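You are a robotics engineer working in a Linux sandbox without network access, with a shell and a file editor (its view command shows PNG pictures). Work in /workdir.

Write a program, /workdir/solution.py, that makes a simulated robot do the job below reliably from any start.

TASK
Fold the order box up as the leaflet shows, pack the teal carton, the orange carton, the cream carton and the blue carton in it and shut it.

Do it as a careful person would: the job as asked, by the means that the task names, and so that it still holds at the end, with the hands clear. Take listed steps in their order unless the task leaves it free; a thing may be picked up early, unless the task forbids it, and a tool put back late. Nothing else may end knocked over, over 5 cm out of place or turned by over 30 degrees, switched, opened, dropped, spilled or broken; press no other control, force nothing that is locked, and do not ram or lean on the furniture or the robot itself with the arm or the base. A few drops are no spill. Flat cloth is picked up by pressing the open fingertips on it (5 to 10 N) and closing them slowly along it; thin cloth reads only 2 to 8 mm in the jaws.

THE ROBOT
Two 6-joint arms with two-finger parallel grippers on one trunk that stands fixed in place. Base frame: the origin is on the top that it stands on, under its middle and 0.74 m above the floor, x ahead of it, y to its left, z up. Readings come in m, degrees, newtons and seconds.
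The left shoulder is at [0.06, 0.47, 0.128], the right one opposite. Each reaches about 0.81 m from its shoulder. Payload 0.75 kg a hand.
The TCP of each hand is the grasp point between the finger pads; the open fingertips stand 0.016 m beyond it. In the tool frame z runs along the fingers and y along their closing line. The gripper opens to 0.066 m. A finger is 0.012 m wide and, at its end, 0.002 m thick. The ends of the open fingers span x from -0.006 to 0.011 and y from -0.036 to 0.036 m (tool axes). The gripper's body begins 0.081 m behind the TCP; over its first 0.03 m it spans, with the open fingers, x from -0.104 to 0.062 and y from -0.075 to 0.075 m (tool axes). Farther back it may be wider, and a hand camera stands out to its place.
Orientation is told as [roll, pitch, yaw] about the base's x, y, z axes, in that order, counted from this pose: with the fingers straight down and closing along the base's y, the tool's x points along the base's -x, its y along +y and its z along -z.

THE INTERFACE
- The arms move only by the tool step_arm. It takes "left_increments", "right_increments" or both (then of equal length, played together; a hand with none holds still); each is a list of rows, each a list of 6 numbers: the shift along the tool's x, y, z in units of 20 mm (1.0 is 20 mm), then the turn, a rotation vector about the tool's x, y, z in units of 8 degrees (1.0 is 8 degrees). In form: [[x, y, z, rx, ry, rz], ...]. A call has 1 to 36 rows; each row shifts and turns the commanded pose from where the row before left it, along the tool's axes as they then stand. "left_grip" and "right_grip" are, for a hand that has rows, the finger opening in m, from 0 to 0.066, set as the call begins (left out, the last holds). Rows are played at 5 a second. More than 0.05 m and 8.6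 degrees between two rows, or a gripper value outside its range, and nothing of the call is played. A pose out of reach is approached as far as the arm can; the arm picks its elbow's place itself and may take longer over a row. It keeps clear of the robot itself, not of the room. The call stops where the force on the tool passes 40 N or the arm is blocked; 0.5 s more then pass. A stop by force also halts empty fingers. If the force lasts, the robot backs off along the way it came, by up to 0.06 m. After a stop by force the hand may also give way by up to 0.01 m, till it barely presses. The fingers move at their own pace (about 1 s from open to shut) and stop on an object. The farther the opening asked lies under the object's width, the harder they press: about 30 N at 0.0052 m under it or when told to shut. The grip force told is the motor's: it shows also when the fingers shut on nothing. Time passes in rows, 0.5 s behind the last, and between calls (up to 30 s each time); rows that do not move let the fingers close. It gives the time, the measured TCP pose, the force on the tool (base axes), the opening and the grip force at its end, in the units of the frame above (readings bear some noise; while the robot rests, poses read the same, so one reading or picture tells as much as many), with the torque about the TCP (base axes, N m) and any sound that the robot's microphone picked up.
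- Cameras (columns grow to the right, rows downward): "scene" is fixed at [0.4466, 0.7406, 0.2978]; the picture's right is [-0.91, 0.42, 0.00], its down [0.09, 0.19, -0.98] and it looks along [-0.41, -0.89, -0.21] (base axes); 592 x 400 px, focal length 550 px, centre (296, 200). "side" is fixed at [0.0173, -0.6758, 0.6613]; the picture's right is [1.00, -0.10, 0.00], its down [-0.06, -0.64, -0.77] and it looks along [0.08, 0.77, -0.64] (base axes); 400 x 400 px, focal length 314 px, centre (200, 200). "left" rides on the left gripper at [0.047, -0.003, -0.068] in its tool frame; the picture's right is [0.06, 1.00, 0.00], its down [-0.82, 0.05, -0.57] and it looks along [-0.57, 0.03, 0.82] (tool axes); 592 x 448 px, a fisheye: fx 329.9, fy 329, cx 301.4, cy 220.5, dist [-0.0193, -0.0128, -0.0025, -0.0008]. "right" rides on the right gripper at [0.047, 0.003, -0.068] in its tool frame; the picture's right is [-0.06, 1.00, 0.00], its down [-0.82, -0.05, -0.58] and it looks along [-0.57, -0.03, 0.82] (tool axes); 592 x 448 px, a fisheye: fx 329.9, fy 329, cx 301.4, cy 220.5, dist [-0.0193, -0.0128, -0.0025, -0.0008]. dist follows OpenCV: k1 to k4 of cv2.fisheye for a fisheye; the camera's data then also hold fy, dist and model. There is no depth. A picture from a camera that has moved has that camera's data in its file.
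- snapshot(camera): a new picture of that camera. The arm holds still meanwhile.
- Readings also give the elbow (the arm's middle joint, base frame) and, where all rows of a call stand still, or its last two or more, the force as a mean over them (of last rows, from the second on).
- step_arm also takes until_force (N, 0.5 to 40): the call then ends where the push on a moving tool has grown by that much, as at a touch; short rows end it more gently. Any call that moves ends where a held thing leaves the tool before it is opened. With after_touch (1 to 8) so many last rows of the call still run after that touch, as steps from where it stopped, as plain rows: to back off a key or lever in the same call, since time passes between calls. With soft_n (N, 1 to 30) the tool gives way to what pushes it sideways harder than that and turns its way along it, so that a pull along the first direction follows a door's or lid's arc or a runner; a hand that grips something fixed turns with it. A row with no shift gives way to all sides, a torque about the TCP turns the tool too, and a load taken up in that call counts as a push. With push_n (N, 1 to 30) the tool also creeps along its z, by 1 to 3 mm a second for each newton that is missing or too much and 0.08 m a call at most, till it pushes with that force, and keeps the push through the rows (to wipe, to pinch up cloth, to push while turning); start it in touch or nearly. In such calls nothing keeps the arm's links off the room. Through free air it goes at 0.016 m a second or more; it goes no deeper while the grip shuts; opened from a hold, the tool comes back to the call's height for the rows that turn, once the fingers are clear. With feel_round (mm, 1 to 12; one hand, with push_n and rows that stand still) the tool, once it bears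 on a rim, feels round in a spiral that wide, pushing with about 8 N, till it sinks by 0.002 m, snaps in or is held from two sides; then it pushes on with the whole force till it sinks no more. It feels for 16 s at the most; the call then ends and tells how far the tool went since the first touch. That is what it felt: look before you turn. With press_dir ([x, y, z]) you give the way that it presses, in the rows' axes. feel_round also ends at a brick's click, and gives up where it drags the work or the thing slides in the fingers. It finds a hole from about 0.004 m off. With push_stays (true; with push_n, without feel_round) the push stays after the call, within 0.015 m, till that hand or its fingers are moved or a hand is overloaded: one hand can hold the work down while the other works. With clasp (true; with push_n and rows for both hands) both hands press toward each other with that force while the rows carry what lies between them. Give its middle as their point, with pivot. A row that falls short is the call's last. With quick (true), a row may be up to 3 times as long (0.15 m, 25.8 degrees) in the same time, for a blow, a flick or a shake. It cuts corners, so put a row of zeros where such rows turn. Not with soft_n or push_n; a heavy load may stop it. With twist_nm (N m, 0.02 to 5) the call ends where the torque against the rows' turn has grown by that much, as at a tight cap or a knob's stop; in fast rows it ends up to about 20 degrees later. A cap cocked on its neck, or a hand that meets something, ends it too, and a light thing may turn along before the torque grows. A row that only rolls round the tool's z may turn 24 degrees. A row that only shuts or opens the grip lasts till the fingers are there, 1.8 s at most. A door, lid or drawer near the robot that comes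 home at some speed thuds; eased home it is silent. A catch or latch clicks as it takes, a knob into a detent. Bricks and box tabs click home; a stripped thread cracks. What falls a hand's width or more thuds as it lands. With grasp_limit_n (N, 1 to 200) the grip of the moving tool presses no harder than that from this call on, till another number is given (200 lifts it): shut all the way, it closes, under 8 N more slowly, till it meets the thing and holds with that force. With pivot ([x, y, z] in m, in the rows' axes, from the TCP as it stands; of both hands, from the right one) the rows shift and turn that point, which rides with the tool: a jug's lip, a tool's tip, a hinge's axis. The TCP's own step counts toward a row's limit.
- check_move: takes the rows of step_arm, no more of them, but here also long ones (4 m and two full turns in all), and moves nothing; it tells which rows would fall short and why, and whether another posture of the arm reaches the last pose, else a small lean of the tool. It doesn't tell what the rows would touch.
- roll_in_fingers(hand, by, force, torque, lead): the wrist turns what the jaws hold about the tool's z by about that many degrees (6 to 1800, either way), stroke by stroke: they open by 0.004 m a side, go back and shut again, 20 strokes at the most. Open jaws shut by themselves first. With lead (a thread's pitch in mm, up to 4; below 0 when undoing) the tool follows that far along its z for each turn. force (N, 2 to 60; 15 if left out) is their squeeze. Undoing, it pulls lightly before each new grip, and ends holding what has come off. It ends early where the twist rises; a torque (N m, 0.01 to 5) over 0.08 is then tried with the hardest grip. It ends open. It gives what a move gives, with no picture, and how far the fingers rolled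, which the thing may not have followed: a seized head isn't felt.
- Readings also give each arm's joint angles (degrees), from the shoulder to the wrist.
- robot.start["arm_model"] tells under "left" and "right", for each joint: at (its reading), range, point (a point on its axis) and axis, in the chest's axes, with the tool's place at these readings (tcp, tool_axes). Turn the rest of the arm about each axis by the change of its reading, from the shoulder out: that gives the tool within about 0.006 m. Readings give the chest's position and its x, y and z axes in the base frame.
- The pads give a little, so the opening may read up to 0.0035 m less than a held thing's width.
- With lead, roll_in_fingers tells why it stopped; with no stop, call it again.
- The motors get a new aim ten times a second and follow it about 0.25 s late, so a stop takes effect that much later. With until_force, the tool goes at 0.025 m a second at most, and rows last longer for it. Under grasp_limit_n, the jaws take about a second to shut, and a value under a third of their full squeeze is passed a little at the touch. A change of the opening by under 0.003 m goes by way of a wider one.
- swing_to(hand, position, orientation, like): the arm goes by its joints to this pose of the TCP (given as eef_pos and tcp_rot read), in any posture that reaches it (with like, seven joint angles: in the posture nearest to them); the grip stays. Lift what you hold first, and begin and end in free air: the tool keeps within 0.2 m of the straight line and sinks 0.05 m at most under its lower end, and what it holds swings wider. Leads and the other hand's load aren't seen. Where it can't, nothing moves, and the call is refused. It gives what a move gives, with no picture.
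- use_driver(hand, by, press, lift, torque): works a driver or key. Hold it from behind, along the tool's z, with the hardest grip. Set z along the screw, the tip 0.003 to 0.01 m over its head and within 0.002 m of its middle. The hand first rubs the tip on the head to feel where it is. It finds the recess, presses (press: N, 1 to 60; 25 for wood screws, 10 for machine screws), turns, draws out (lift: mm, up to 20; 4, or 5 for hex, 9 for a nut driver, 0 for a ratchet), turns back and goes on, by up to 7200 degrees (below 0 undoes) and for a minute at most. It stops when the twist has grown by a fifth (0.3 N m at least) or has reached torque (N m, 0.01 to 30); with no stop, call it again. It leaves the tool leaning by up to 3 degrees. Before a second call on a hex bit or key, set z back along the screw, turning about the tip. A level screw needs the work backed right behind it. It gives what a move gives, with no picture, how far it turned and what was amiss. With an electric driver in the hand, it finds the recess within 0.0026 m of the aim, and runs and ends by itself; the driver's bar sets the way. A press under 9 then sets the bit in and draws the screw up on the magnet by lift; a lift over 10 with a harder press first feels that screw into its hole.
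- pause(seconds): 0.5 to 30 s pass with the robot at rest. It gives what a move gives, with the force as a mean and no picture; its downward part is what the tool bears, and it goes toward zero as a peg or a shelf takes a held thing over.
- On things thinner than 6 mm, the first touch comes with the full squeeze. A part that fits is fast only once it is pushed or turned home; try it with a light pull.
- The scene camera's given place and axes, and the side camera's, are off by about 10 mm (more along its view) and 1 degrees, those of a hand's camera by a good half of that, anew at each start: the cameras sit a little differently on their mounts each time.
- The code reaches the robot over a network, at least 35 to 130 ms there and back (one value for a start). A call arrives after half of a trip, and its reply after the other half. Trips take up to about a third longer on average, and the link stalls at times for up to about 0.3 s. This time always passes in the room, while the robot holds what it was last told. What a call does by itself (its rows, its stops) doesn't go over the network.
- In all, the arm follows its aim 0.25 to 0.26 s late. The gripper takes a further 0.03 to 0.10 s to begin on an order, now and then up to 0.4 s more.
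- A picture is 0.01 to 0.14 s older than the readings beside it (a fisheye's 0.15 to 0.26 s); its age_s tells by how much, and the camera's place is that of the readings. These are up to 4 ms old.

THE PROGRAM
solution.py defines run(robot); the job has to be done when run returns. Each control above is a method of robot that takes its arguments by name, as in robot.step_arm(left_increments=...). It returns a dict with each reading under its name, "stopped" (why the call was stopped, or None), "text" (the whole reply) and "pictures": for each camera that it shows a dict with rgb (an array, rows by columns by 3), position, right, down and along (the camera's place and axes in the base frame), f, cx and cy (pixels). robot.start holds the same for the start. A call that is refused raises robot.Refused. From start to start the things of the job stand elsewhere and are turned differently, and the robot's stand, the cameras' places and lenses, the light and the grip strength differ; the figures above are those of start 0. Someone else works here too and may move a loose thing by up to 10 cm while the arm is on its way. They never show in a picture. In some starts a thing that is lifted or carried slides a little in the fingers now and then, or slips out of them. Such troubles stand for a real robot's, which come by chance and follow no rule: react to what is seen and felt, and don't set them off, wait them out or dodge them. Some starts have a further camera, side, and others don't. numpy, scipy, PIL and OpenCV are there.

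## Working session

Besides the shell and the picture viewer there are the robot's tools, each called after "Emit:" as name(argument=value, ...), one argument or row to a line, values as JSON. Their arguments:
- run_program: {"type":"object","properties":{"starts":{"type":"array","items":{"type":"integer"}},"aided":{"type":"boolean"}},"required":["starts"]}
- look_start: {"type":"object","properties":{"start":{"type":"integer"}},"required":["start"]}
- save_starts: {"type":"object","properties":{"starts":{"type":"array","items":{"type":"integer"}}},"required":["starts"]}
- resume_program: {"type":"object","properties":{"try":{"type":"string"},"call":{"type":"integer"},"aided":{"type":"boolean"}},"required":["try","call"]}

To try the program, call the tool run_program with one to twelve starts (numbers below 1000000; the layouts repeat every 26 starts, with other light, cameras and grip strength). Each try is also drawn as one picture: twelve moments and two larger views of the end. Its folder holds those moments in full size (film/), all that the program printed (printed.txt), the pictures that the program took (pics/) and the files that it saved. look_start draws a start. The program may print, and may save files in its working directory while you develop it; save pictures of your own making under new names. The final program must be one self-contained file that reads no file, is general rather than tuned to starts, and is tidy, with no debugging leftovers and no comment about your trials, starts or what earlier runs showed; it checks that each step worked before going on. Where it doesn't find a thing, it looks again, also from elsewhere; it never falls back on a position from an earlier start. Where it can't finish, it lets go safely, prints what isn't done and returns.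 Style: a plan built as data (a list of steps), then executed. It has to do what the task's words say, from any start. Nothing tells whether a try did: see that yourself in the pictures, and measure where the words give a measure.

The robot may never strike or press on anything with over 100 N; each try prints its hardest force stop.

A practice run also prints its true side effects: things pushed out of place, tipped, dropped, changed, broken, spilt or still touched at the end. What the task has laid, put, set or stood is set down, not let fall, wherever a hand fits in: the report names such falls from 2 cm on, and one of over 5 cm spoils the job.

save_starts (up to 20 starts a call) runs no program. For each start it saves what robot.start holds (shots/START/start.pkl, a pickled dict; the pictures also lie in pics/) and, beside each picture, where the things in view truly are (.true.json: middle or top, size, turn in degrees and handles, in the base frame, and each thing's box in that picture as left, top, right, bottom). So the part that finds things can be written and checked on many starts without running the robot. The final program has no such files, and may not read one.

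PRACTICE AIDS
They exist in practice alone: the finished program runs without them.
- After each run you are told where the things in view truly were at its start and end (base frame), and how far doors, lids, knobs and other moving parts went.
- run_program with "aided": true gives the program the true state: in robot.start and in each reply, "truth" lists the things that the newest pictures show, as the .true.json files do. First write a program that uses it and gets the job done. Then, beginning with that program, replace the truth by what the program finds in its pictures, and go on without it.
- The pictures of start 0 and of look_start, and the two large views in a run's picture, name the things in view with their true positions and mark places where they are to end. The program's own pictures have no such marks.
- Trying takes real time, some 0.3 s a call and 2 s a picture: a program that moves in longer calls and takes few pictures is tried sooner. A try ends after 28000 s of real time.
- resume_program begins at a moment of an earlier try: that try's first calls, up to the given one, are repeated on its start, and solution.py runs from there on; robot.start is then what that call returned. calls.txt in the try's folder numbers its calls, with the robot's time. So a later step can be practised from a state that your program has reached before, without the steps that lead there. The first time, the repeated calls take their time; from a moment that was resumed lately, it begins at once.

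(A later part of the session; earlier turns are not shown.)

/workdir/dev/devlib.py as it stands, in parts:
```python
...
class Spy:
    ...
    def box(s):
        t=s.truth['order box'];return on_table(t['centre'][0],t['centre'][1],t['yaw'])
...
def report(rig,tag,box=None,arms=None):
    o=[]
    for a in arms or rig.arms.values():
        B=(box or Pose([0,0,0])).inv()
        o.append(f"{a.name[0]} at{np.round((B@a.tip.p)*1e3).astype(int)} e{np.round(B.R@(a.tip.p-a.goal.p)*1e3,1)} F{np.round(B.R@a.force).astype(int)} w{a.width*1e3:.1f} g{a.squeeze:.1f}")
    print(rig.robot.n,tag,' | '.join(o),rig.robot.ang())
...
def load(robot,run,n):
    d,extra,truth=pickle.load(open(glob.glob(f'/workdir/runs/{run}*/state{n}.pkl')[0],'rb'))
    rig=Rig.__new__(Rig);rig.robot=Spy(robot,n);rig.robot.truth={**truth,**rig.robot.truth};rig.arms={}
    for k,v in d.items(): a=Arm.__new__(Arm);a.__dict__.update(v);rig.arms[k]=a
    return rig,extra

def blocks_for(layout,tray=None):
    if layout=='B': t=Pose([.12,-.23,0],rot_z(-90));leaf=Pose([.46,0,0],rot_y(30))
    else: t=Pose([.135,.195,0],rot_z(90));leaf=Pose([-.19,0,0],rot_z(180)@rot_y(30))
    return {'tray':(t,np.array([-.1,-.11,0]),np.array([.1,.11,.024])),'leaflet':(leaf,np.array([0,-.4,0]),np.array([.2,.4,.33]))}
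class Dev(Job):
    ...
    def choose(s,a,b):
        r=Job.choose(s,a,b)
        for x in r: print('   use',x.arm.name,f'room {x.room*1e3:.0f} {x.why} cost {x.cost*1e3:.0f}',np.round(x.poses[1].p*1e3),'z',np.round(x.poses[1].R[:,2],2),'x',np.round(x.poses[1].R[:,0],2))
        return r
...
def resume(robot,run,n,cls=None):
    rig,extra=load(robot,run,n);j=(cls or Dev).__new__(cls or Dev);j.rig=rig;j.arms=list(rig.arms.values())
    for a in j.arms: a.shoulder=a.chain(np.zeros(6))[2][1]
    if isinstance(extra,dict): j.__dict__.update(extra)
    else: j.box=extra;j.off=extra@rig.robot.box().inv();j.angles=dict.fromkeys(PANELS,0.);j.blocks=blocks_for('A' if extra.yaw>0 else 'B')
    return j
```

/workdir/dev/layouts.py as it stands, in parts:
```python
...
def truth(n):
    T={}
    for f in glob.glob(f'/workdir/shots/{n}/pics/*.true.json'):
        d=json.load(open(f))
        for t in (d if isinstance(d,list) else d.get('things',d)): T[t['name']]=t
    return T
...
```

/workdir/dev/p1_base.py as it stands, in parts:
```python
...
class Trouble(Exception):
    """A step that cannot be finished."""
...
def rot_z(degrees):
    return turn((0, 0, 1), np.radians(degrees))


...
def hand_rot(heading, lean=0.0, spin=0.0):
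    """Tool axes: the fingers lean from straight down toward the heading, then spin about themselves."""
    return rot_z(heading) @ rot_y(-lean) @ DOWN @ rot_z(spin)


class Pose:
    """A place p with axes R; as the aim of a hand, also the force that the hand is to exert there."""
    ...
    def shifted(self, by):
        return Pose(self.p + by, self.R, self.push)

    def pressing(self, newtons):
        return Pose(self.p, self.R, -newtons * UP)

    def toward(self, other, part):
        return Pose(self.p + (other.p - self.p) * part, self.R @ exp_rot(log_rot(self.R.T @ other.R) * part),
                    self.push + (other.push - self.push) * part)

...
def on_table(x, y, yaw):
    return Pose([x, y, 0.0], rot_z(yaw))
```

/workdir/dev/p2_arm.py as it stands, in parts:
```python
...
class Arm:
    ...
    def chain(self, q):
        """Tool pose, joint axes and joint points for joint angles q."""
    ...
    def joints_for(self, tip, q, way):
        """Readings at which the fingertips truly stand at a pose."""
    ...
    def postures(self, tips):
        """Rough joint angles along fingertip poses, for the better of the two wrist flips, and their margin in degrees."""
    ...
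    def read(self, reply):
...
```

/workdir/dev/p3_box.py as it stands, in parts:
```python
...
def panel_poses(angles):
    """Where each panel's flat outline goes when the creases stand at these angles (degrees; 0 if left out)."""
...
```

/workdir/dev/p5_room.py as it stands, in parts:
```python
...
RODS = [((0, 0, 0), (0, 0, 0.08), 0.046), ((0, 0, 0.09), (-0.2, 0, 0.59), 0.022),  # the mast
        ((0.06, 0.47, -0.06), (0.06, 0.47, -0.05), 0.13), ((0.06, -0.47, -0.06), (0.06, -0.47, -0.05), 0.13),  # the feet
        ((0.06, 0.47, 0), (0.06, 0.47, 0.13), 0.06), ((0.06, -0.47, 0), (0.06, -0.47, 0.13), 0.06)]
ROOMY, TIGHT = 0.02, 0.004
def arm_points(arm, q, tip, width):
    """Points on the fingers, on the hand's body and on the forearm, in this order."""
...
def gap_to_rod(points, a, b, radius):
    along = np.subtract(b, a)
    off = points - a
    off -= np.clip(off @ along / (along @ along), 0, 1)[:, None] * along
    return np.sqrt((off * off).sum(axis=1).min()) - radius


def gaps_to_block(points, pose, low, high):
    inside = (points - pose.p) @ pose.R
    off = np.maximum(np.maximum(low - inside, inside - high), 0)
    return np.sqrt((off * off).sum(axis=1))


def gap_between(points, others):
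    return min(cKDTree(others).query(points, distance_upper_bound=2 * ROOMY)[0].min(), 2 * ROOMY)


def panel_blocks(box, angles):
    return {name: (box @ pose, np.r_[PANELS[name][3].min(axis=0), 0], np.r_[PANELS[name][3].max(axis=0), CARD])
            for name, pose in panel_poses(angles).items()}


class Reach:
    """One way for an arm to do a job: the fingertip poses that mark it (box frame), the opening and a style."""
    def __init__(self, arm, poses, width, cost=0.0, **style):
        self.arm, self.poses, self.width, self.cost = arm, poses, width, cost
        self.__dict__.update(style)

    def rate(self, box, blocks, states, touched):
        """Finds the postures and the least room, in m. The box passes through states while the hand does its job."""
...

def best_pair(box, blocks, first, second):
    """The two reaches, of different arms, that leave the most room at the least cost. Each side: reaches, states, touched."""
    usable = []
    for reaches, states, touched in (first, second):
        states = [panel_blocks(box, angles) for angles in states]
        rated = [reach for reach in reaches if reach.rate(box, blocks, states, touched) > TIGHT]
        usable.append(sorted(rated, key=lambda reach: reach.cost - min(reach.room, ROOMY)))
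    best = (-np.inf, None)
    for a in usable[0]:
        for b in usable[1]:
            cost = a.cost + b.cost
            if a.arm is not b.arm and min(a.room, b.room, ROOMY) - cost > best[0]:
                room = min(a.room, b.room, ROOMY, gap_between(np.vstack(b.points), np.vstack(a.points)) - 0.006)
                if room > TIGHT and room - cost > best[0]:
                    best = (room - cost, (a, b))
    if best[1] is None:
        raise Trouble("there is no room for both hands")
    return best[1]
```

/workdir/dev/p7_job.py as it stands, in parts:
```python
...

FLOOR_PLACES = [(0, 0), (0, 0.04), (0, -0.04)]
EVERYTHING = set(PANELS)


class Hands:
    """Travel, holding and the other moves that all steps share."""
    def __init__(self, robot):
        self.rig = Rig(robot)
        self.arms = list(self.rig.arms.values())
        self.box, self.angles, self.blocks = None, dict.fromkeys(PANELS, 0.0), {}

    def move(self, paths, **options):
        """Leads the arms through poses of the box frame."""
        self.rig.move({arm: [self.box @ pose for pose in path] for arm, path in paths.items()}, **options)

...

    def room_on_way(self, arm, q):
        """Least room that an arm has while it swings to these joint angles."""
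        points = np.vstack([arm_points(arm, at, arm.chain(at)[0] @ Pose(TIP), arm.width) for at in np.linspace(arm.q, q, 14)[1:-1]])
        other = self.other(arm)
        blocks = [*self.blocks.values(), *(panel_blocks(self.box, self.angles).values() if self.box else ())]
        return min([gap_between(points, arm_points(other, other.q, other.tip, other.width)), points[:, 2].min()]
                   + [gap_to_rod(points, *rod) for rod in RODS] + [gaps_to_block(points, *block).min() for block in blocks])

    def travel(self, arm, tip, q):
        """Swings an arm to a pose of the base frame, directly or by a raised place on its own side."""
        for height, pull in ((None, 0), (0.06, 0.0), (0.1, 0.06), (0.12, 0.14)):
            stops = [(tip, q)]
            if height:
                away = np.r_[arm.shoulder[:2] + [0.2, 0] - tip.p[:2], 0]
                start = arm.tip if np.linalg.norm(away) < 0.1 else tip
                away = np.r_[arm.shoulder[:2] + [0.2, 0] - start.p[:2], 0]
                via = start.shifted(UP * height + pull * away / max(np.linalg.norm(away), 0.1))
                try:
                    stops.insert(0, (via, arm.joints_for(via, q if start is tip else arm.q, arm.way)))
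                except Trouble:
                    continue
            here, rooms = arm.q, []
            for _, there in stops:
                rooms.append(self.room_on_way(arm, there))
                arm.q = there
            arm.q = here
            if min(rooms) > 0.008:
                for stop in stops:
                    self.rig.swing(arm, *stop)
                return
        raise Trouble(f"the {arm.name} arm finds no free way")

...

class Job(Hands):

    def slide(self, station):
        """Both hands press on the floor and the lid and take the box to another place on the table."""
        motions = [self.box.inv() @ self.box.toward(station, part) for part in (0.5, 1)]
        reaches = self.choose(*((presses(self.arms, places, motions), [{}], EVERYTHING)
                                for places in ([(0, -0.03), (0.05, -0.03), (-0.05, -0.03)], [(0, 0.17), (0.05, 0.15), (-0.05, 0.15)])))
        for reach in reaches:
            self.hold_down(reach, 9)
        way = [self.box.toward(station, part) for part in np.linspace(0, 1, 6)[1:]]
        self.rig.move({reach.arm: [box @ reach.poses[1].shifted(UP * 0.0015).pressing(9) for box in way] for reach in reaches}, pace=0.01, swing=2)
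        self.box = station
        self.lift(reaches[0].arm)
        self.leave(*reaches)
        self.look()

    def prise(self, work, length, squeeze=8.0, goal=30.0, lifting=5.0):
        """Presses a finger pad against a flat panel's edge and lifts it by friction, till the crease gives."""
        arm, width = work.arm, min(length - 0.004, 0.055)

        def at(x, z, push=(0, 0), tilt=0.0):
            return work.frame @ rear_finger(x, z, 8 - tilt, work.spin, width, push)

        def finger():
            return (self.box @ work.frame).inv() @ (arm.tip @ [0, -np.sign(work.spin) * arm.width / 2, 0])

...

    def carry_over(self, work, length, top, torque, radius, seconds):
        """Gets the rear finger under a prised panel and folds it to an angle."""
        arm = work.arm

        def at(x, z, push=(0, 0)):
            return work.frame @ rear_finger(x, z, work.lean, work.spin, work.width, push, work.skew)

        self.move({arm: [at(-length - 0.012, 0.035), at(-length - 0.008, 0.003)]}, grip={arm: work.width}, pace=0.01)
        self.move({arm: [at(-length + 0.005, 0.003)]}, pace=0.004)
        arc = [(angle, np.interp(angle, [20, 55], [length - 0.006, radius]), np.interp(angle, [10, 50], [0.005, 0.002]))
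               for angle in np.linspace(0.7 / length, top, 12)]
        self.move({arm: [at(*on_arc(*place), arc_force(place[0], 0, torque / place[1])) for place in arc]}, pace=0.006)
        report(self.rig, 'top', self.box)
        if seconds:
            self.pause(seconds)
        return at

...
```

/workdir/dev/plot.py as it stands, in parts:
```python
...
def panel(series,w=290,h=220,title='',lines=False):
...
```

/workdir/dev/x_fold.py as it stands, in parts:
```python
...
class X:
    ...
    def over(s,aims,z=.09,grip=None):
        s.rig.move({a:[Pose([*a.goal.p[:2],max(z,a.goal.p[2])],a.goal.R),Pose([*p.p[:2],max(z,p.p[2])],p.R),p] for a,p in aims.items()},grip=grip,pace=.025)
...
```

View /workdir/runs/032_start24/film.png

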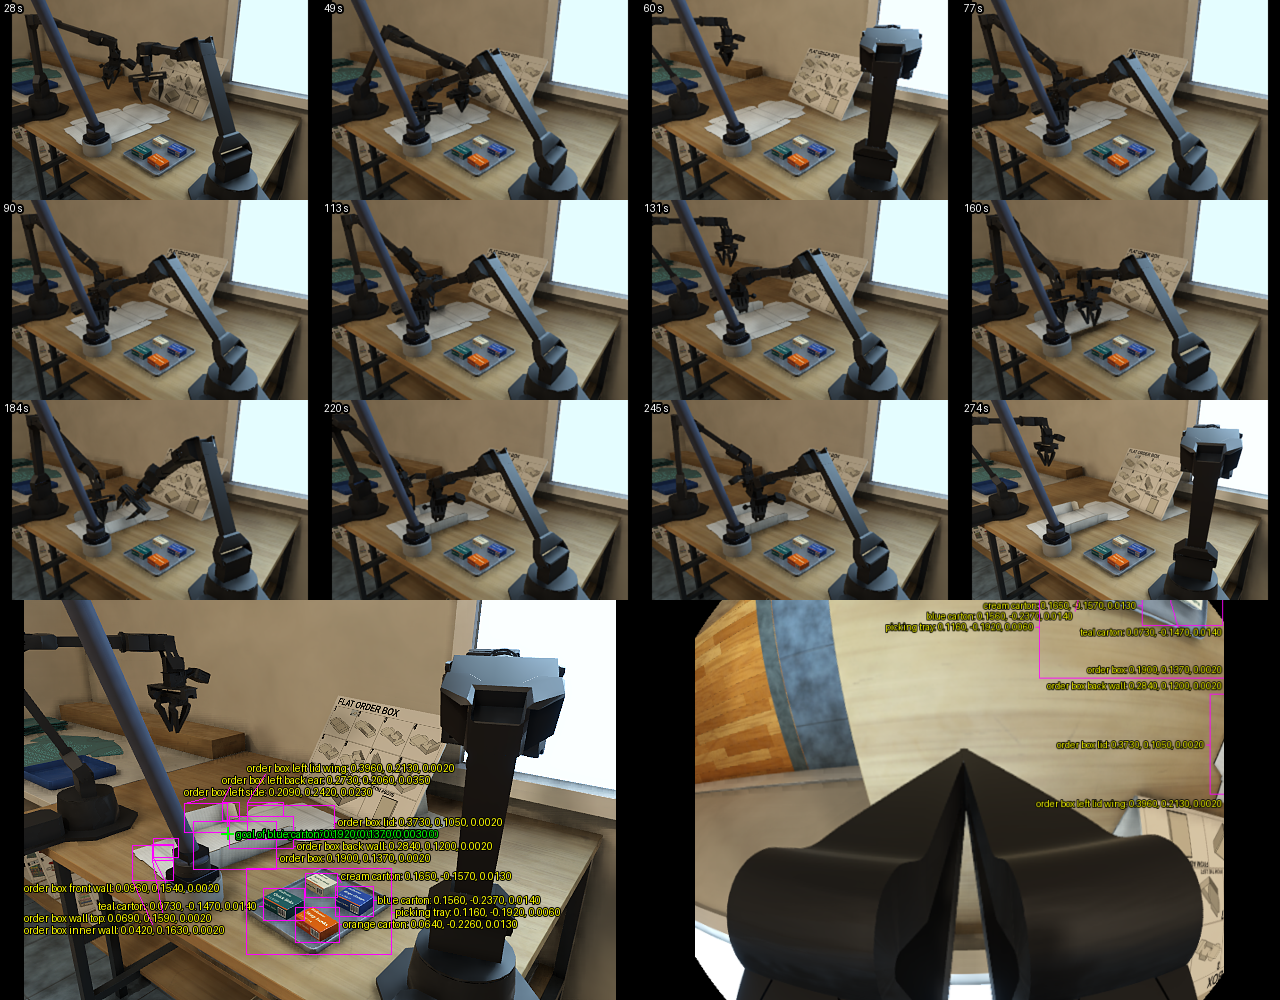

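```bash
cd /workdir; python3 - <<'E'
L=[l.split() for l in open('runs/032_start24/calls.txt')]
p=0;o=''
for l in L:
    t=float(l[1]);
    if int(l[0])>23: o+=f"{l[0]}:{l[3][:2]}{t-p:.1f} "
    p=t
print(o)
E
ls -la --time-style=full-iso runs/032_start24 | awk '{print $7,$9}' | sort | cut -c1-8,19- | tr '\n' ' '
```

```text
24:st1.2 25:st1.2 26:sw1.4 27:sw1.9 28:sw9.3 29:st1.6 30:st1.1 31:sw1.8 32:st1.6 33:st1.2 34:st2.6 35:st1.8 36:sw2.1 37:st1.8 38:sw1.6 39:sn0.1 40:sn0.1 41:sw4.9 42:st1.6 43:st1.4 44:sw1.4 45:sn0.1 46:st2.0 47:st1.2 48:st1.6 49:st0.8 50:st0.7 51:st1.0 52:st0.8 53:st0.8 54:st0.8 55:st0.7 56:st0.8 57:st3.6 58:sn0.1 59:st2.0 60:st1.2 61:st1.6 62:st0.7 63:st0.8 64:st1.0 65:st0.8 66:st0.8 67:st0.9 68:st0.8 69:st0.8 70:st1.0 71:st1.0 72:st0.9 73:st1.0 74:st3.8 75:sn0.1 76:st2.6 77:st1.4 78:st5.2 79:pa10.6 80:st3.3 81:sn0.1 82:sw1.8 83:st2.2 84:sw2.1 85:sw10.3 86:st1.6 87:st1.4 88:sw1.9 89:sn0.1 90:st2.0 91:st1.2 92:st1.4 93:st0.9 94:st1.0 95:st0.8 96:st0.8 97:st0.8 98:st0.8 99:st0.7 100:st1.0 101:st1.0 102:st3.2 103:sn0.1 104:st2.8 105:st1.6 106:st5.2 107:pa10.6 108:st3.4 109:sn0.0 110:sw1.8 111:st2.2 112:sw2.4 113:sw4.2 114:st1.6 115:st1.1 116:sw2.9 117:sn0.0 118:st1.8 119:st1.6 120:st7.8 121:st1.4 122:pa3.6 123:st3.6 124:st2.2 125:sn0.0 126:sw1.9 127:st1.9 128:sw2.2 129:sw4.2 130:st1.6 131:st1.2 132:sw4.4 133:sn0.1 134:st1.8 135:st1.6 136:st7.8 137:st1.2 138:pa3.5 139:st3.6 140:st2.6 141:sn0.1 142:sw4.6 143:st2.0 144:sw2.1 
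  00:00:00 calls.txt 00:00:00 film.png 06:46:08 .. 06:46:08 solution.py 06:46:55 view39.pkl 06:46:56 view40.pkl 06:46:56 state40.pkl 06:47:10 view45.pkl 06:47:33 view58.pkl 06:47:58 view75.pkl 06:48:29 view81.pkl 06:48:55 view89.pkl 06:49:15 view103.pkl 06:49:47 view109.pkl 06:49:55 state112.pkl 06:50:09 view117.pkl 06:50:54 view125.pkl 06:51:25 view133.pkl 06:52:07 pics 06:52:07 view141.pkl 06:52:23 printed.txt 06:52:42 film 06:52:42 . 
```

```bash
cd /workdir
python3 - <<'E'
s=open('dev/p5_room.py').read()
i=s.index('def best_pair')
s=s[:i]+'''def best_pair(box, blocks, first, second):
    """The two reaches, of different arms, that leave the most room at the least cost. Each side: reaches, states, touched."""
    sides = [(sorted(reaches, key=lambda reach: reach.cost), [panel_blocks(box, angles) for angles in states], touched)
             for reaches, states, touched in (first, second)]

    def room_of(reach, side):
        return min(ROOMY, reach.rate(box, blocks, *sides[side][1:]) if reach.room is None else reach.room)

    best = (-np.inf, None)
    for a in sides[0][0]:
        if ROOMY - a.cost > best[0] and room_of(a, 0) > TIGHT:
            tree = cKDTree(np.vstack(a.points))
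            for b in sides[1][0]:
                least = max(best[0] + a.cost + b.cost + 0.001, TIGHT)
                if room_of(a, 0) <= least:
                    break
                if b.arm is not a.arm and room_of(b, 1) > least:
                    between = tree.query(np.vstack(b.points), distance_upper_bound=ROOMY + 0.006)[0].min() - 0.006
                    room = min(room_of(a, 0), room_of(b, 1), between)
                    if room > least:
                        best = (room - a.cost - b.cost, (a, b))
    if best[1] is None:
        raise Trouble("there is no room for both hands")
    return best[1]
'''
s=s.replace('''        self.arm, self.poses, self.width, self.cost = arm, poses, width, cost
''','''        self.arm, self.poses, self.width, self.cost, self.room = arm, poses, width, cost, None
''')
open('dev/p5_room.py','w').write(s)
E
cat > dev/p6_ways.py <<'E'


# ---------------------------------------------------------------- ways to place the hands (box frame)

HOVER = 0.065
LID_MIDDLE = 0.19
FRONT_LENGTH, FLAP_LENGTH = 0.101, 0.0398
EVERYTHING = set(PANELS)


def crease_frame(name):
    """Origin on the table under the middle of a crease of the flat blank; x points across it toward the parent panel."""
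    _, point, axis, _ = PANELS[name]
    inward = np.cross(axis, UP)
    return Pose(point * [1, 1, 0] + [0, LID_MIDDLE * ("wing" in name), 0], np.c_[inward, np.cross(UP, inward), UP])


def rear_finger(x, z, lean, spin, width, push=(0, 0), skew=0.0):
    """Hand pose in a crease frame that has the tip of the rear finger at x, z; for a width below 0, of the front finger."""
    R = hand_rot(skew, lean, spin)
    return Pose(np.array([x, 0, z]) + R[:, 1] * np.sign(spin) * width / 2, R, (push[0], 0, push[1]))


def on_arc(angle, radius, behind):
    """x and z of a point behind a panel that stands at an angle."""
    c, s = np.cos(np.radians(angle)), np.sin(np.radians(angle))
    return -radius * c - behind * s, CARD / 2 + radius * s - behind * c


def arc_force(angle, along, across):
    c, s = np.cos(np.radians(angle)), np.sin(np.radians(angle))
    return along * c + across * s, -along * s + across * c


def astride(name, place, heading, spin, angles):
    """Hand pose with a panel between the fingertips, which lie at a place of the flat sheet and point along a heading on it."""
    z, y = rot_z(heading)[:, 0], UP * np.sign(spin)
    return panel_poses(angles)[name] @ Pose([*place, CARD / 2], np.c_[np.cross(y, z), y, z])


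def with_hover(poses, height=HOVER):
    return [poses[0].shifted(UP * height)] + poses


def parking_place(arm):
    return Pose([0.27, arm.shoulder[1] * 0.85, 0.2], hand_rot(0))


def presses(arms, places, motions=()):
    """Shut fingers that press on a flat part at one of these places; with motions, they take it along."""
    turns = [(heading, lean, spin) for heading in range(0, 360, 30) for lean in (0, 15, 30, 42) for spin in (0, 90, -90, 180)
             if lean or not spin]
    reaches = []
    for number, (u, v) in enumerate(places):
        for heading, lean, spin in turns:
            pose = Pose([u, v, CARD], hand_rot(heading, lean, spin))
            poses = with_hover([pose]) + [motion @ pose for motion in motions]
            reaches += [Reach(arm, poses, 0.0, 0.002 * number + (lean / 42) ** 2 * 0.006) for arm in arms]
    return reaches


def clamps(arms, places, motions=()):
    """Fingers that grip the rolled front wall from above at one of these places; with motions, they take it along."""
    reaches = []
    for number, u in enumerate(places):
        for tilt in (0, 15, -15, 30, -30, 42, -42):
            for spin in (1, -1):
                pose = astride("front", (u, -0.089), 90 + tilt, spin, {"front": 90}).shifted([0, 0.0035, 0])
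                poses = with_hover([pose], 0.05) + [motion @ pose for motion in motions]
                reaches += [Reach(arm, poses, 0.03, 0.001 * number + (tilt / 42) ** 2 * 0.004) for arm in arms]
    return reaches


def prising(frame, length, spin):
    return [frame @ rear_finger(*on_arc(angle, length, 0), lean, spin, 0.055) for angle, lean in ((0, 8), (30, -12))]


def lifts(arms, name, length, top):
    """A finger that prises a flat panel up by its edge, gets under it and carries it over."""
    reaches, frame = [], crease_frame(name)
    for spin in (90, -90):
        for lean in (40, 32):
            for skew in (0, 12, -12, 25, -25):
                carry = [frame @ rear_finger(*on_arc(angle, radius, 0), lean, spin, 0.055, skew=skew)
                         for angle, radius in ((0, length + 0.012), (top / 2, length - 0.01), (top, length - 0.01))]
                reaches += [Reach(arm, with_hover(prising(frame, length, spin) + carry), 0.055, abs(skew) / 5000 + (40 - lean) / 4000,
                                  frame=frame, spin=spin, lean=lean, skew=skew) for arm in arms]
    return reaches, [{name: angle} for angle in (0, 0, 30, 10, top / 2, top)]


def ear_forks(arms, name, angles, top):
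    """Fingers astride an ear, which turn it about its crease."""
    su, sv = np.sign(PANELS[name][3][0])
    states = [{name: angles[name]}] * 2 + [{name: angle, PANELS[name][0]: 88} for angle in np.linspace(0, top, 5)[1:]]
    reaches = []
    for spin in (1, -1):
        for tilt in (0, 15, -15, 28):
            grip = dict(name=name, place=(su * 0.129, sv * 0.104), heading=90 + 90 * su + su * sv * tilt, spin=spin)
            poses = with_hover([astride(**grip, angles={**angles, **state}) for state in states[1:]], 0.04)
            reaches += [Reach(arm, poses, 0.02, abs(tilt) / 4000, grip=grip) for arm in arms]
    return reaches, states


def roll_state(front, bend):
    return {"front": front, "top": bend / 2, "inner": bend / 2}


def inner_wall_fork(spin, front, bend):
    return astride("inner", (0, -0.136), 90, spin, roll_state(front, bend))


def front_forks(arms):
    """Fingers that prise the front wall up, take its inner wall between them and bend that over."""
    reaches, frame = [], crease_frame("front")
    for spin in (90, -90):
        for bend in (105, 95, 85):
            poses = prising(frame, FRONT_LENGTH, spin) + [frame @ rear_finger(-FRONT_LENGTH - 0.012, 0, 40, spin, 0.055)]
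            poses += [inner_wall_fork(spin, *state) for state in ((50, 0), (40, bend / 2), (30, bend))]
            reaches += [Reach(arm, with_hover(poses), 0.04, (105 - bend) / 3000, frame=frame, spin=spin, lean=40, skew=0, bend=bend)
                        for arm in arms]
    return reaches, [roll_state(*state) for state in ((0, 0), (0, 0), (30, 0), (8, 0), (50, 0), (40, 50), (30, 100))]


ROLL = [(30, 45, 20, 0.05), (60, 55, 20, 0.05), (88, 68, 18, 0.05), (90, 95, 10, 0.047), (90, 115, 5, 0.042),
        (90, 135, 2, 0.035), (90, 155, 0, 0.025), (90, 175, 0, 0.012)]  # front wall, its bend, the hand's lean and opening


def rolling(spin, front, bend, lean, width):
    """Hand pose with the front finger on the back of the inner wall."""
    frame = crease_frame("front")
    x, _, z = frame.inv() @ (panel_poses(roll_state(front, bend))["inner"] @ [0, -0.1625, 0])
    return frame @ rear_finger(x, z, lean, spin, -width)


def rolls(arms):
    """Fingers that push the front wall up, roll the inner wall over the ears and squeeze it home."""
    reaches = [Reach(arm, with_hover([rolling(spin, *ROLL[i]).shifted([0, -0.03 * (i == 0), 0]) for i in (0, 2, 4, 7)], 0.04), 0.05, spin=spin)
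               for spin in (90, -90) for arm in arms]
    return reaches, [roll_state(*ROLL[i][:2]) for i in (0, 0, 2, 4, 7)]


def flap_grips(arms, angles):
    """Fingers that take the folded flap and raise the lid by it."""
    reaches = []
    for spin in (1, -1):
        for tilt in (0, 15, -15, 30, -30):
            for top in (50, 42, 35):
                grip = dict(name="flap", place=(0, 0.272), heading=tilt - 90, spin=spin)
                poses = with_hover([astride(**grip, angles={**angles, "back": angle}) for angle in (angles["back"], top / 2, top)], 0.045)
                reaches += [Reach(arm, poses, 0.03, abs(tilt) / 6000 + (50 - top) / 3000, grip=grip, top=top) for arm in arms]
    return reaches, [{"back": angle} for angle in (angles["back"], angles["back"], 22, 45)]


def lid_push(back, lid, lean, spin, skew):
    """Hand pose with the shut fingertips on the outside of the lid."""
    return Pose(panel_poses({"back": back, "lid": lid})["lid"] @ [0, 0.232, -0.002], hand_rot(skew - 90, lean, spin))


CLOSING = [(25, 0, 1.0), (55, 0, 1.0), (90, 0, 0.8), (90, 25, 0.6), (90, 45, 0.45), (90, 70, 0.2), (90, 90, 0.1)]  # back, lid, lean


def lid_pushes(arms, count):
    """Shut fingers that get under the raised lid and push it over."""
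    reaches = []
    for lean in (60, 50):
        for spin in (0, 90, -90):
            for skew in (0, 20, -20, 40, -40):
                poses = [lid_push(back, lid, lean * part, spin, skew) for back, lid, part in CLOSING[:count]]
                poses = with_hover([poses[0].shifted([0, 0.045, -0.012])] + poses, 0.04)
                reaches += [Reach(arm, poses, 0.0, abs(skew) / 8000 + (60 - lean) / 5000, lean=lean, spin=spin, skew=skew) for arm in arms]
    return reaches, [{"back": back, "lid": lid} for back, lid, _ in CLOSING[:1] * 2 + CLOSING[:count]]
E
python3 - <<'E'
s=open('/workdir/dev/p7_job.py').read()
s=s.replace('''FLOOR_PLACES = [(0, 0), (0, 0.04), (0, -0.04)]
EVERYTHING = set(PANELS)


''','')
a=s.index('    def travel(');b=s.index('class Job(')
s=s[:a]+'''    def find_way(self, arm, tip, q):
        """Stops of a free way to a pose of the base frame: direct, or by places above its ends and nearer to the arm's side."""
        def via(end, seed, height, pull):
            away = (parking_place(arm).p - end.p) * [1, 1, 0]
            pose = end.shifted(UP * height + pull * away / max(np.linalg.norm(away), 0.1))
            return pose, arm.joints_for(pose, seed, arm.way)

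        ends = [(arm.tip, arm.q), (tip, q)]
        for height, pull in ((0.05, 0.02), (0.09, 0.07), (0.1, 0.15)):
            for chosen in ([], ends[1:], ends[:1], ends):
                try:
                    stops = [via(*end, height, pull) for end in chosen] + ends[1:]
                except Trouble:
                    continue
                joints = [arm.q] + [stop[1] for stop in stops]
                if all(self.room_on_way(arm, a, b) > 0.008 for a, b in zip(joints, joints[1:])):
                    return stops
        return None

    def travel(self, arm, tip, q, needs=None):
        """Swings an arm to a pose of the base frame. The other arm makes way for this, and for the points needed afterward."""
        other = self.other(arm)
        stops = self.find_way(arm, tip, q)
        crowded = needs is not None and gap_between(needs, self.points_of(other)) < 0.014
        if (crowded or not stops) and needs is not None and other is not self.holder:
            self.park(other)
            stops = self.find_way(arm, tip, q)
        if not stops:
            raise Trouble(f"the {arm.name} arm finds no free way")
        for stop in stops:
            self.rig.swing(arm, *stop)

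    def park(self, arm):
        tip = parking_place(arm)
        if arm.goal.gap(tip)[0] > 0.01:
            self.travel(arm, tip, arm.postures([tip])[0][0])

    def go_over(self, reach):
        self.travel(reach.arm, self.box @ reach.poses[0], reach.q[0], np.vstack(reach.points))

    def lift(self, arm, by=HOVER, **options):
        here = arm.goal.pressing(0)
        self.rig.move({arm: [here, here.shifted(UP * by)]}, pace=0.03, **options)

    def hold_down(self, reach, newtons):
        """Presses the shut fingers on the box."""
        arm, pose = reach.arm, reach.poses[1]
        self.go_over(reach)
        self.move({arm: [pose.shifted(UP * 0.02), pose.shifted(UP * 0.008), pose.shifted(UP * 0.004),
                         pose.shifted(UP * 0.0015).pressing(newtons)]}, grip={arm: 0.0}, pace=0.015)
        self.holder = arm

    def clamp(self, reach, newtons):
        """Grips the front wall and presses it down."""
        arm, pose = reach.arm, reach.poses[1]
        self.go_over(reach)
        self.move({arm: [reach.poses[0]] * 2 + [pose.shifted(UP * 0.002)]}, grip={arm: 0.03}, pace=0.012)
        self.move({arm: [pose.shifted(UP * 0.002)] * 3 + [pose.shifted(UP * 0.002).pressing(newtons)]}, grip={arm: 0.004})
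        self.holder = arm

    def let_go(self):
        """Takes the holding hand off the box."""
        arm, self.holder = self.holder, None
        if arm.width > 0.004:
            self.rig.move({arm: [arm.goal.pressing(0)] * 2}, grip={arm: 0.03})
        self.lift(arm)


'''+s[b:]
s=s.replace('''        self.box, self.angles, self.blocks = None, dict.fromkeys(PANELS, 0.0), {}
''','''        self.box, self.angles, self.blocks, self.holder = None, dict.fromkeys(PANELS, 0.0), {}, None
''')
a=s.index('    def room_on_way(');b=s.index('    def find_way(')
s=s[:a]+'''    def alone(self, first):
        """The best reach for one hand, with the other one parked."""
        parked = [Reach(arm, [self.box.inv() @ parking_place(arm)], OPEN) for arm in self.arms]
        return self.choose(first, (parked, [{}], ()))[0]

    @staticmethod
    def points_of(arm):
        return arm_points(arm, arm.q, arm.tip, arm.width)

    def room_on_way(self, arm, start, end):
        """Least room that an arm has while it swings from some joint angles to others."""
        way = np.linspace(start, end, 3 + int(np.abs(end - start).max() / 0.2 + np.abs(end - start)[:3].max() / 0.06))[1:-1]
        points = np.vstack([arm_points(arm, q, arm.chain(q)[0] @ Pose(TIP), arm.width) for q in way])
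        blocks = [*self.blocks.values(), *(panel_blocks(self.box, self.angles).values() if self.box else ())]
        return min([gap_between(points, self.points_of(self.other(arm))), points[:, 2].min()]
                   + [gap_to_rod(points, *rod) for rod in RODS] + [gaps_to_block(points, *block).min() for block in blocks])

'''+s[b:]
a=s.index('    def slide(');b=s.index('    def prise(')
s=s[:a]+'''    def motions_to(self, station, count):
        return [self.box.inv() @ self.box.toward(station, part) for part in np.linspace(0, 1, count + 1)[1:]]

    def slide(self, station):
        """Both hands press on the floor and the lid and take the box to another place on the table."""
        reaches = self.choose(*((presses(self.arms, places, self.motions_to(station, 2)), [{}], EVERYTHING)
                                for places in ([(0, -0.03), (0.05, -0.03), (-0.05, -0.03)], [(0, 0.17), (0.05, 0.15), (-0.05, 0.15)])))
        for reach in reaches:
            self.hold_down(reach, 9)
        self.move({reach.arm: [motion @ reach.poses[1].shifted(UP * 0.0015).pressing(9) for motion in self.motions_to(station, 5)]
                   for reach in reaches}, pace=0.012, swing=2)
        self.box = station
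        self.lift(reaches[0].arm)
        self.let_go()
        self.look(reaches[0].arm)

    def draw(self, station):
        """One hand takes the box by its front wall to another place on the table."""
        work = self.alone((clamps(self.arms, (0, 0.03, -0.03), self.motions_to(station, 3)), [{}], EVERYTHING))
        self.clamp(work, 0)
        self.move({work.arm: [motion @ work.poses[1].shifted(UP * 0.002) for motion in self.motions_to(station, 8)]}, pace=0.015, swing=5)
        self.box = station
        self.let_go()
        self.look(work.arm)

'''+s[b:]
a=s.index('    def carry_over(')
s=s[:a]+'''    def prise_up(self, name, length, work, hold, **style):
        self.hold_down(hold, 20)
        self.go_over(work)
        for _ in range(4):
            self.look(work.arm)
            if self.angles[name] * length > 0.26:
                return
            self.prise(work, length, **style)
        raise Trouble(f"the {name} does not come up")

    @staticmethod
    def scooping(work, x, z, push=(0, 0)):
        return work.frame @ rear_finger(x, z, work.lean, work.spin, 0.055, push, work.skew)

    def carry_over(self, work, length, top):
        """Gets the rear finger under a prised panel and folds it to an angle."""
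        under = [self.scooping(work, x - length, z) for x, z in ((-0.012, 0.035), (-0.01, 0.015), (-0.008, 0.005), (-0.006, 0.003),
                                                                 (0, 0.003), (0.005, 0.003))]
        arc = [(angle, np.interp(angle, [20, 55], [length - 0.006, length - 0.011]), np.interp(angle, [10, 50], [0.005, 0.002]))
               for angle in np.linspace(0.7 / length, top, 16)]
        self.move({work.arm: under + [self.scooping(work, *on_arc(*place), arc_force(place[0], 0, 0.18 / place[1])) for place in arc]},
                  grip={work.arm: 0.055}, pace=0.012, swing=8)
        report(self.rig, 'top', self.box)

    def fold_panel(self, name, top, seconds, **style):
        parent = PANELS[name][0]
        length, frame = WALL if parent == "floor" else FLAP_LENGTH, crease_frame(name)
        places = [(frame @ [x, y, 0])[:2] for x, y in ((0.08, 0), (0.11, 0), (0.06, 0), (0.09, 0.025), (0.09, -0.025))]
        reaches, states = lifts(self.arms, name, length, top)
        work, hold = self.choose((reaches, states, {name, parent} | {child for child in PANELS if PANELS[child][0] == name}),
                                 (presses(self.arms, places), states[::5], {parent, "back"}))
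        self.prise_up(name, length, work, hold, **style)
        self.carry_over(work, length, top)
        self.pause(seconds)
        back = [on_arc(angle, length - 0.011, 0.002) for angle in np.linspace(top, 55, 6)[1:]]
        self.move({work.arm: [self.scooping(work, *place) for place in back + [(-length, 0.045), (-length, 0.08)]]})
        self.angles[name] = 85
        self.let_go()
        self.look(work.arm)

    def fold_ear(self, name, top=160):
        side = PANELS[name][0]
        su, sv = np.sign(PANELS[name][3][0])
        reaches, states = ear_forks(self.arms, name, self.angles, top)
        work, hold = self.choose((reaches, states, {name, side}),
                                 (presses(self.arms, [(-0.05 * su, 0), (0, -0.04 * sv), (0, 0.17)]), states[::5], {"floor", "lid"}))
        arm = work.arm
        self.hold_down(hold, 14)
        self.go_over(work)
        self.look(arm)

        def at(angle, upright=88.0):
            return astride(**work.grip, angles={name: angle, side: upright})

        first = at(self.angles[name], self.angles[side])
        self.move({arm: [first.shifted(UP * 0.03), first.shifted(UP * 0.03), first]}, grip={arm: 0.03}, pace=0.01)
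        turning = np.linspace(self.angles[name], top, 21)
        self.move({arm: [first] * 3 + [at(angle) for angle in turning]}, grip={arm: 0.001}, swing=8.2)
        report(self.rig, 'ear', self.box)
        self.pause(2)
        self.move({arm: [at(angle) for angle in np.linspace(top, 86, 11)[1:]]}, swing=8.2)
        self.move({arm: [at(86), at(86), at(86).shifted(UP * 0.045)]}, grip={arm: 0.025}, pace=0.015)
        self.angles[name] = 85
        self.let_go()
        self.look(arm)

    def bend_front(self):
        """Raises the front wall halfway and bends its inner wall over."""
        reaches, states = front_forks(self.arms)
        places = [(0, 0.03), (0.03, 0.03), (-0.03, 0.03), (0.05, 0.02), (-0.05, 0.02)]
        work, hold = self.choose((reaches, states, {"front", "top", "inner"}), (presses(self.arms, places), states[::6], {"floor"}))
        arm = work.arm
        self.prise_up("front", FRONT_LENGTH, work, hold, goal=24.0, lifting=3.0)
        self.carry_over(work, FRONT_LENGTH, 50)
        first = inner_wall_fork(work.spin, 50, 0)
        self.move({arm: [first.shifted(first.R[:, 1] * np.sign(work.spin) * 0.026)]}, pace=0.01)
        self.move({arm: [first]}, grip={arm: 0.001}, pace=0.007, wait=1)
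        report(self.rig, 'fork', self.box)
        self.move({arm: [inner_wall_fork(work.spin, 50 - 20 * part, work.bend * part) for part in np.linspace(0, 1, 14)[1:]]}, swing=8)
        report(self.rig, 'bent', self.box)
        self.pause(4)
        self.move({arm: [inner_wall_fork(work.spin, 30, bend) for bend in np.linspace(work.bend, 52, 8)[1:]]}, swing=8)
        last = inner_wall_fork(work.spin, 30, 52)
        self.move({arm: [last, last, last.shifted(-0.06 * last.R[:, 2])]}, grip={arm: 0.04}, pace=0.015)
        self.angles.update(roll_state(28, 50))
        self.let_go()
        self.look(arm)

    def roll_front(self):
        """Pushes the front wall up and squeezes the inner wall into its slots."""
        reaches, states = rolls(self.arms)
        places = [(0, 0.04), (0.035, 0.04), (-0.035, 0.04), (0, 0.1)]
        work, hold = self.choose((reaches, states, {"front", "top", "inner", "floor"}), (presses(self.arms, places), states[::2], {"floor", "back"}))
        arm = work.arm
        self.hold_down(hold, 18)
        self.go_over(work)
        self.look(arm)
        self.move({arm: [work.poses[0], work.poses[1]]}, grip={arm: 0.05}, pace=0.012)
        for stage in ROLL:
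            self.move({arm: [rolling(work.spin, *stage)]}, grip={arm: stage[3]}, pace=0.007)
            report(self.rig, f'roll {stage}', self.box, [arm])
        home = rolling(work.spin, 90, 180, 0, 0.01)
        self.move({arm: [home] * 3}, grip={arm: 0.0})
        report(self.rig, 'home', self.box)
        self.move({arm: [home, home, home.shifted(UP * 0.07)]}, grip={arm: 0.035}, pace=0.015)
        self.angles.update({**roll_state(90, 180), "left side": 90, "right side": 90})
        self.let_go()
        self.look(arm)

    def raise_lid(self):
        """Lifts the lid by its flap, so that the back wall's crease gives."""
        reaches, states = flap_grips(self.arms, self.angles)
        work, hold = self.choose((reaches, states, {"flap", "lid"}), (presses(self.arms, [(0, 0), (0.04, 0), (-0.04, 0)]), states[::3], {"floor"}))
        arm = work.arm
        self.hold_down(hold, 18)
        self.go_over(work)
        self.look(arm)

        def at(angle):
            return astride(**work.grip, angles={"back": angle, "flap": self.angles["flap"]})

        first = at(self.angles["back"])
        self.move({arm: [first.shifted(UP * 0.04)] * 2 + [first]}, grip={arm: 0.03}, pace=0.01)
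        self.move({arm: [first] * 3 + [at(angle) for angle in np.linspace(self.angles["back"], work.top, 12)]}, grip={arm: 0.001})
        report(self.rig, 'lid', self.box)
        self.pause(3)
        last = at(work.top / 2)
        self.move({arm: [at(work.top * 0.75), last]}, pace=0.015)
        self.move({arm: [last, last, last.shifted(-0.05 * last.R[:, 2])]}, grip={arm: 0.03}, pace=0.015)
        self.angles["back"] = work.top / 2
        self.let_go()
        self.look(arm)

    def shut(self):
        reaches, states = lid_pushes(self.arms, 5)
        work, hold = self.choose((reaches, states, {"lid", "flap"}), (clamps(self.arms, (0, 0.04, -0.04, 0.07, -0.07)), states[2::4], EVERYTHING - {"lid", "flap"}))
        arm = work.arm
        self.clamp(hold, 8)
        self.go_over(work)
        self.look(arm)
        path = np.array(CLOSING)

        def at(stage):
            back, lid, part = (np.interp(stage, range(len(path)), column) for column in path.T)
            return lid_push(back, lid, work.lean * part, work.spin, work.skew)

        self.move({arm: [work.poses[1]]}, grip={arm: 0.0}, pace=0.015)
        for stages in (np.linspace(0, 2, 9), np.linspace(2, 3, 4), np.linspace(3, 4, 4)):
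            self.move({arm: [at(stage) for stage in stages]}, pace=0.012)
            report(self.rig, 'push', self.box)
        self.angles.update(back=90, lid=45)
        self.let_go()
        self.park(hold.arm)
        for stage in np.linspace(4, 6, 9)[1:]:
            self.move({arm: [at(stage)]}, pace=0.006)
            report(self.rig, 'push', self.box, [arm])
        self.move({arm: [at(6).pressing(8)]}); report(self.rig, 'press', self.box, [arm])
        self.pause(5)
        self.lift(arm)
        self.angles.update(lid=90)
        self.look(arm)
'''
open('/workdir/dev/p7_job.py','w').write(s)
s=open('/workdir/dev/devlib.py').read()
s=s.replace("    if isinstance(extra,dict)","    j.holder=None\n    if isinstance(extra,dict)")
open('/workdir/dev/devlib.py','w').write(s)
E
cat > dev/fake.py <<'E'
import sys; sys.path.insert(0,'/workdir/dev')
import devlib; from devlib import *
devlib.report=lambda *a,**k:None
class FakeRobot:
    class Refused(Exception): pass
    def __init__(s,n): s.start=pickle.load(open(f'/workdir/shots/{n}/start.pkl','rb'));s.n=0;s.t=0;s.truth={}
    def pause(s,seconds): s.t+=seconds+.5
    def ang(s): return ''
class FakeRig(Rig):
    def take(s,r): pass
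    def settle(s,a,q): a.q=q.copy()
    def play(s,plans,grip,options):
        n=len(next(iter(plans.values())));s.robot.t+=n*.2+.6;s.robot.n+=1;j=s.job
        for a in grip: a.width=max(grip[a],0)
        worst={}
        for i in range(n):
            for a,p in plans.items():
                aim=a.chain(p[i][3])[0];d,t=a.command.gap(aim)
                if d>.05 or t>8.6: print('  ?? row too long',d,t)
                if np.abs(p[i][1]-a.q_goal).max()>.35: print('  ?? joint jump',np.degrees(p[i][1]-a.q_goal))
                a.goal,a.q_goal,a.way,a.q_command=p[i];a.q=a.q_goal;a.command=aim;a.squeeze=8
            if i%2 and i<n-1: continue
            P=[j.points_of(a) for a in j.arms]
            g={'hands':gap_between(*P),'robot':min(gap_to_rod(p,*r) for p in P for r in RODS),**{k:2*min(gaps_to_block(p,*b).min() for p in P) for k,b in j.blocks.items()}}
            for k,v in g.items(): worst[k]=min(worst.get(k,1),v)
        bad={k:round(v*1e3) for k,v in worst.items() if v<.007}
        if bad: print('  ?? gaps',s.robot.n,bad)
    def swing(s,a,tip,q):
        q=a.joints_for(tip,q,a.way);s.robot.t+=1.2+np.abs(q-a.q).max()*.6;s.robot.n+=1
        a.goal,a.q_goal,a.q=tip,q,q;a.command=a.chain(q)[0]
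class Dry(Dev):
    def __init__(s,n,layout=None):
        r=FakeRobot(n);s.rig=FakeRig(r);s.rig.job=s;s.arms=list(s.rig.arms.values());s.angles=dict.fromkeys(PANELS,0.);s.holder=None
        from layouts import truth
        b=truth(n)['order box'];s.box=on_table(*b['centre'][:2],b['yaw']);s.blocks=blocks_for('A' if b['yaw']>0 else 'B')
        for a in s.arms: t=parking_place(a);s.rig.swing(a,t,a.postures([t])[0][0])
    def look(s,arm=None): pass
    def save(s): pass
    def prise_up(s,name,length,work,hold,**k):
        s.hold_down(hold,20);s.go_over(work);devlib.print=lambda *a:None;s.prise(work,length,**k);del devlib.print;s.angles[name]=10
    def say(s,tag): print('##',s.rig.robot.n,tag,f't={s.rig.robot.t:.0f} cpu={time.process_time():.0f}')
E
cat > solution.py <<'E'
import sys; sys.path.insert(0,'/workdir/dev')
import devlib; from devlib import *
def script(j):
    j.blocks['leaflet'][0].p[0]=.49
    def do(f,*a,**k):
        try: getattr(j,f)(*a,**k);j.say(f'{f} {a if a and isinstance(a[0],str) else ""}')
        except Trouble as e:
            j.say(f'FAILED {f} {e}');j.save()
            if 'no room' not in str(e): raise
    do('slide',on_table(.195,.14,-80))
    for s in('left','right'): do('fold_panel',s+' side',132,8)
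    for n in('right front','right back','left back','left front'): do('fold_ear',n+' ear')
    j.save()
    do('bend_front');j.save();do('roll_front');j.save()
    do('draw',on_table(.11,.14,-80))
    for n in('left wing','right wing'): do('fold_panel',n,160,6)
    do('draw',on_table(.065,.16,-90))
    do('fold_panel','flap',160,6,squeeze=10,lifting=8);j.save()
    do('raise_lid');j.save();do('shut');j.save()
def run(robot):
    j=resume(robot,'018_start24',23)
    for a in j.arms: j.lift(a,.03)
    script(j)
if __name__=='__main__':
    from fake import Dry
    script(Dry(24))
E
python3 solution.py
```

```text
   use right room 20 robot cost 3 [ 50. -30.   3.] z [-0.22  0.13 -0.97] x [ 0.84 -0.48 -0.26]
   use left room 25 joints cost 0 [  0. 170.   3.] z [ 0.  0. -1.] x [-0.5  -0.87  0.  ]
## 9 slide  t=16 cpu=3
   use left room 12 joints cost 2 [-117.   -0.    5.] z [ 0.14  0.   -0.99] x [-0. -1. -0.]
   use right room 24 joints cost 5 [13.  0.  3.] z [-0.5   0.   -0.87] x [-0.87 -0.    0.5 ]
  ?? joint jump [ -7.32  -3.06   6.69  17.43  -4.88 -21.79]
## 28 fold_panel ('left side', 132, 8) t=57 cpu=3
   use right room 13 joints cost 0 [117.  -0.   5.] z [-0.14  0.   -0.99] x [ 0. -1. -0.]
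   use left room 10 joints cost 5 [-13.   0.   3.] z [ 0.43  0.25 -0.87] x [0.75 0.43 0.5 ]
  ?? joint jump [ -2.52  -1.3    7.15  20.22  -6.04 -21.02]
## 48 fold_panel ('right side', 132, 8) t=102 cpu=7
   use right room 25 joints cost 4 [  99. -104.   34.] z [-0.08 -0.26 -0.96] x [-0.02  0.97 -0.26]
   use left room 25 joints cost 4 [  0. 170.   3.] z [ 0.  0. -1.] x [-1.  0.  0.]
  ?? row too long 0.007418574984841698 8.662378284967216
## 56 fold_ear ('right front ear',) t=124 cpu=8
   use left room 24 joints cost 0 [ 99. 104.  34.] z [-0.09  0.   -1.  ] x [0. 1. 0.]
   use right room 12 joints cost 6 [-50.   0.   3.] z [-0.33  0.58 -0.74] x [ 0.87  0.5  -0.  ]
  ?? row too long 0.0044610854619751665 8.601870818333206
## 64 fold_ear ('right back ear',) t=146 cpu=8
   use left room 25 joints cost 4 [-99. 104.  34.] z [ 0.08  0.26 -0.96] x [ 0.02 -0.97 -0.26]
   use right room 18 joints cost 3 [50.  0.  3.] z [ 0.    0.5  -0.87] x [-1.  0. -0.]
## 73 fold_ear ('left back ear',) t=170 cpu=10
   use left room 25 joints cost 0 [ -99. -104.   34.] z [ 0.09  0.   -1.  ] x [0. 1. 0.]
   use right room 12 joints cost 10 [  0. 170.   3.] z [-0.58  0.33 -0.74] x [ 0.64 -0.37 -0.67]
  ?? row too long 0.011333545567245066 8.658922028561074
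## 83 fold_ear ('left front ear',) t=195 cpu=11
## 83 FAILED bend_front there is no room for both hands t=195 cpu=11
## 83 FAILED roll_front there is no room for both hands t=195 cpu=11
   use left room 25 joints cost 1 [  0. -68.  19.] z [ 0.26  0.   -0.97] x [-0.97  0.   -0.26]Traceback (most recent call last):
  File "/workdir/solution.py", line 26, in <module>
    script(Dry(24))
    ~~~~~~^^^^^^^^^
  File "/workdir/solution.py", line 15, in script
    do('draw',on_table(.11,.14,-80))
    ~~^^^^^^^^^^^^^^^^^^^^^^^^^^^^^^
  File "/workdir/solution.py", line 6, in do
    try: getattr(j,f)(*a,**k);j.say(f'{f} {a if a and isinstance(a[0],str) else ""}')
         ~~~~~~~~~~~~^^^^^^^^
  File "/workdir/dev/p7_job.py", line 132, in draw
    work = self.alone((clamps(self.arms, (0, 0.03, -0.03), self.motions_to(station, 3)), [{}], EVERYTHING))
  File "/workdir/dev/p7_job.py", line 30, in alone
    return self.choose(first, (parked, [{}], ()))[0]
           ~~~~~~~~~~~^^^^^^^^^^^^^^^^^^^^^^^^^^^
  File "/workdir/dev/devlib.py", line 58, in choose
    for x in r: print('   use',x.arm.name,f'room {x.room*1e3:.0f} {x.why} cost {x.cost*1e3:.0f}',np.round(x.poses[1].p*1e3),'z',np.round(x.poses[1].R[:,2],2),'x',np.round(x.poses[1].R[:,0],2))
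                                                                                                          ~~~~~~~^^^
IndexError: list index out of range
```

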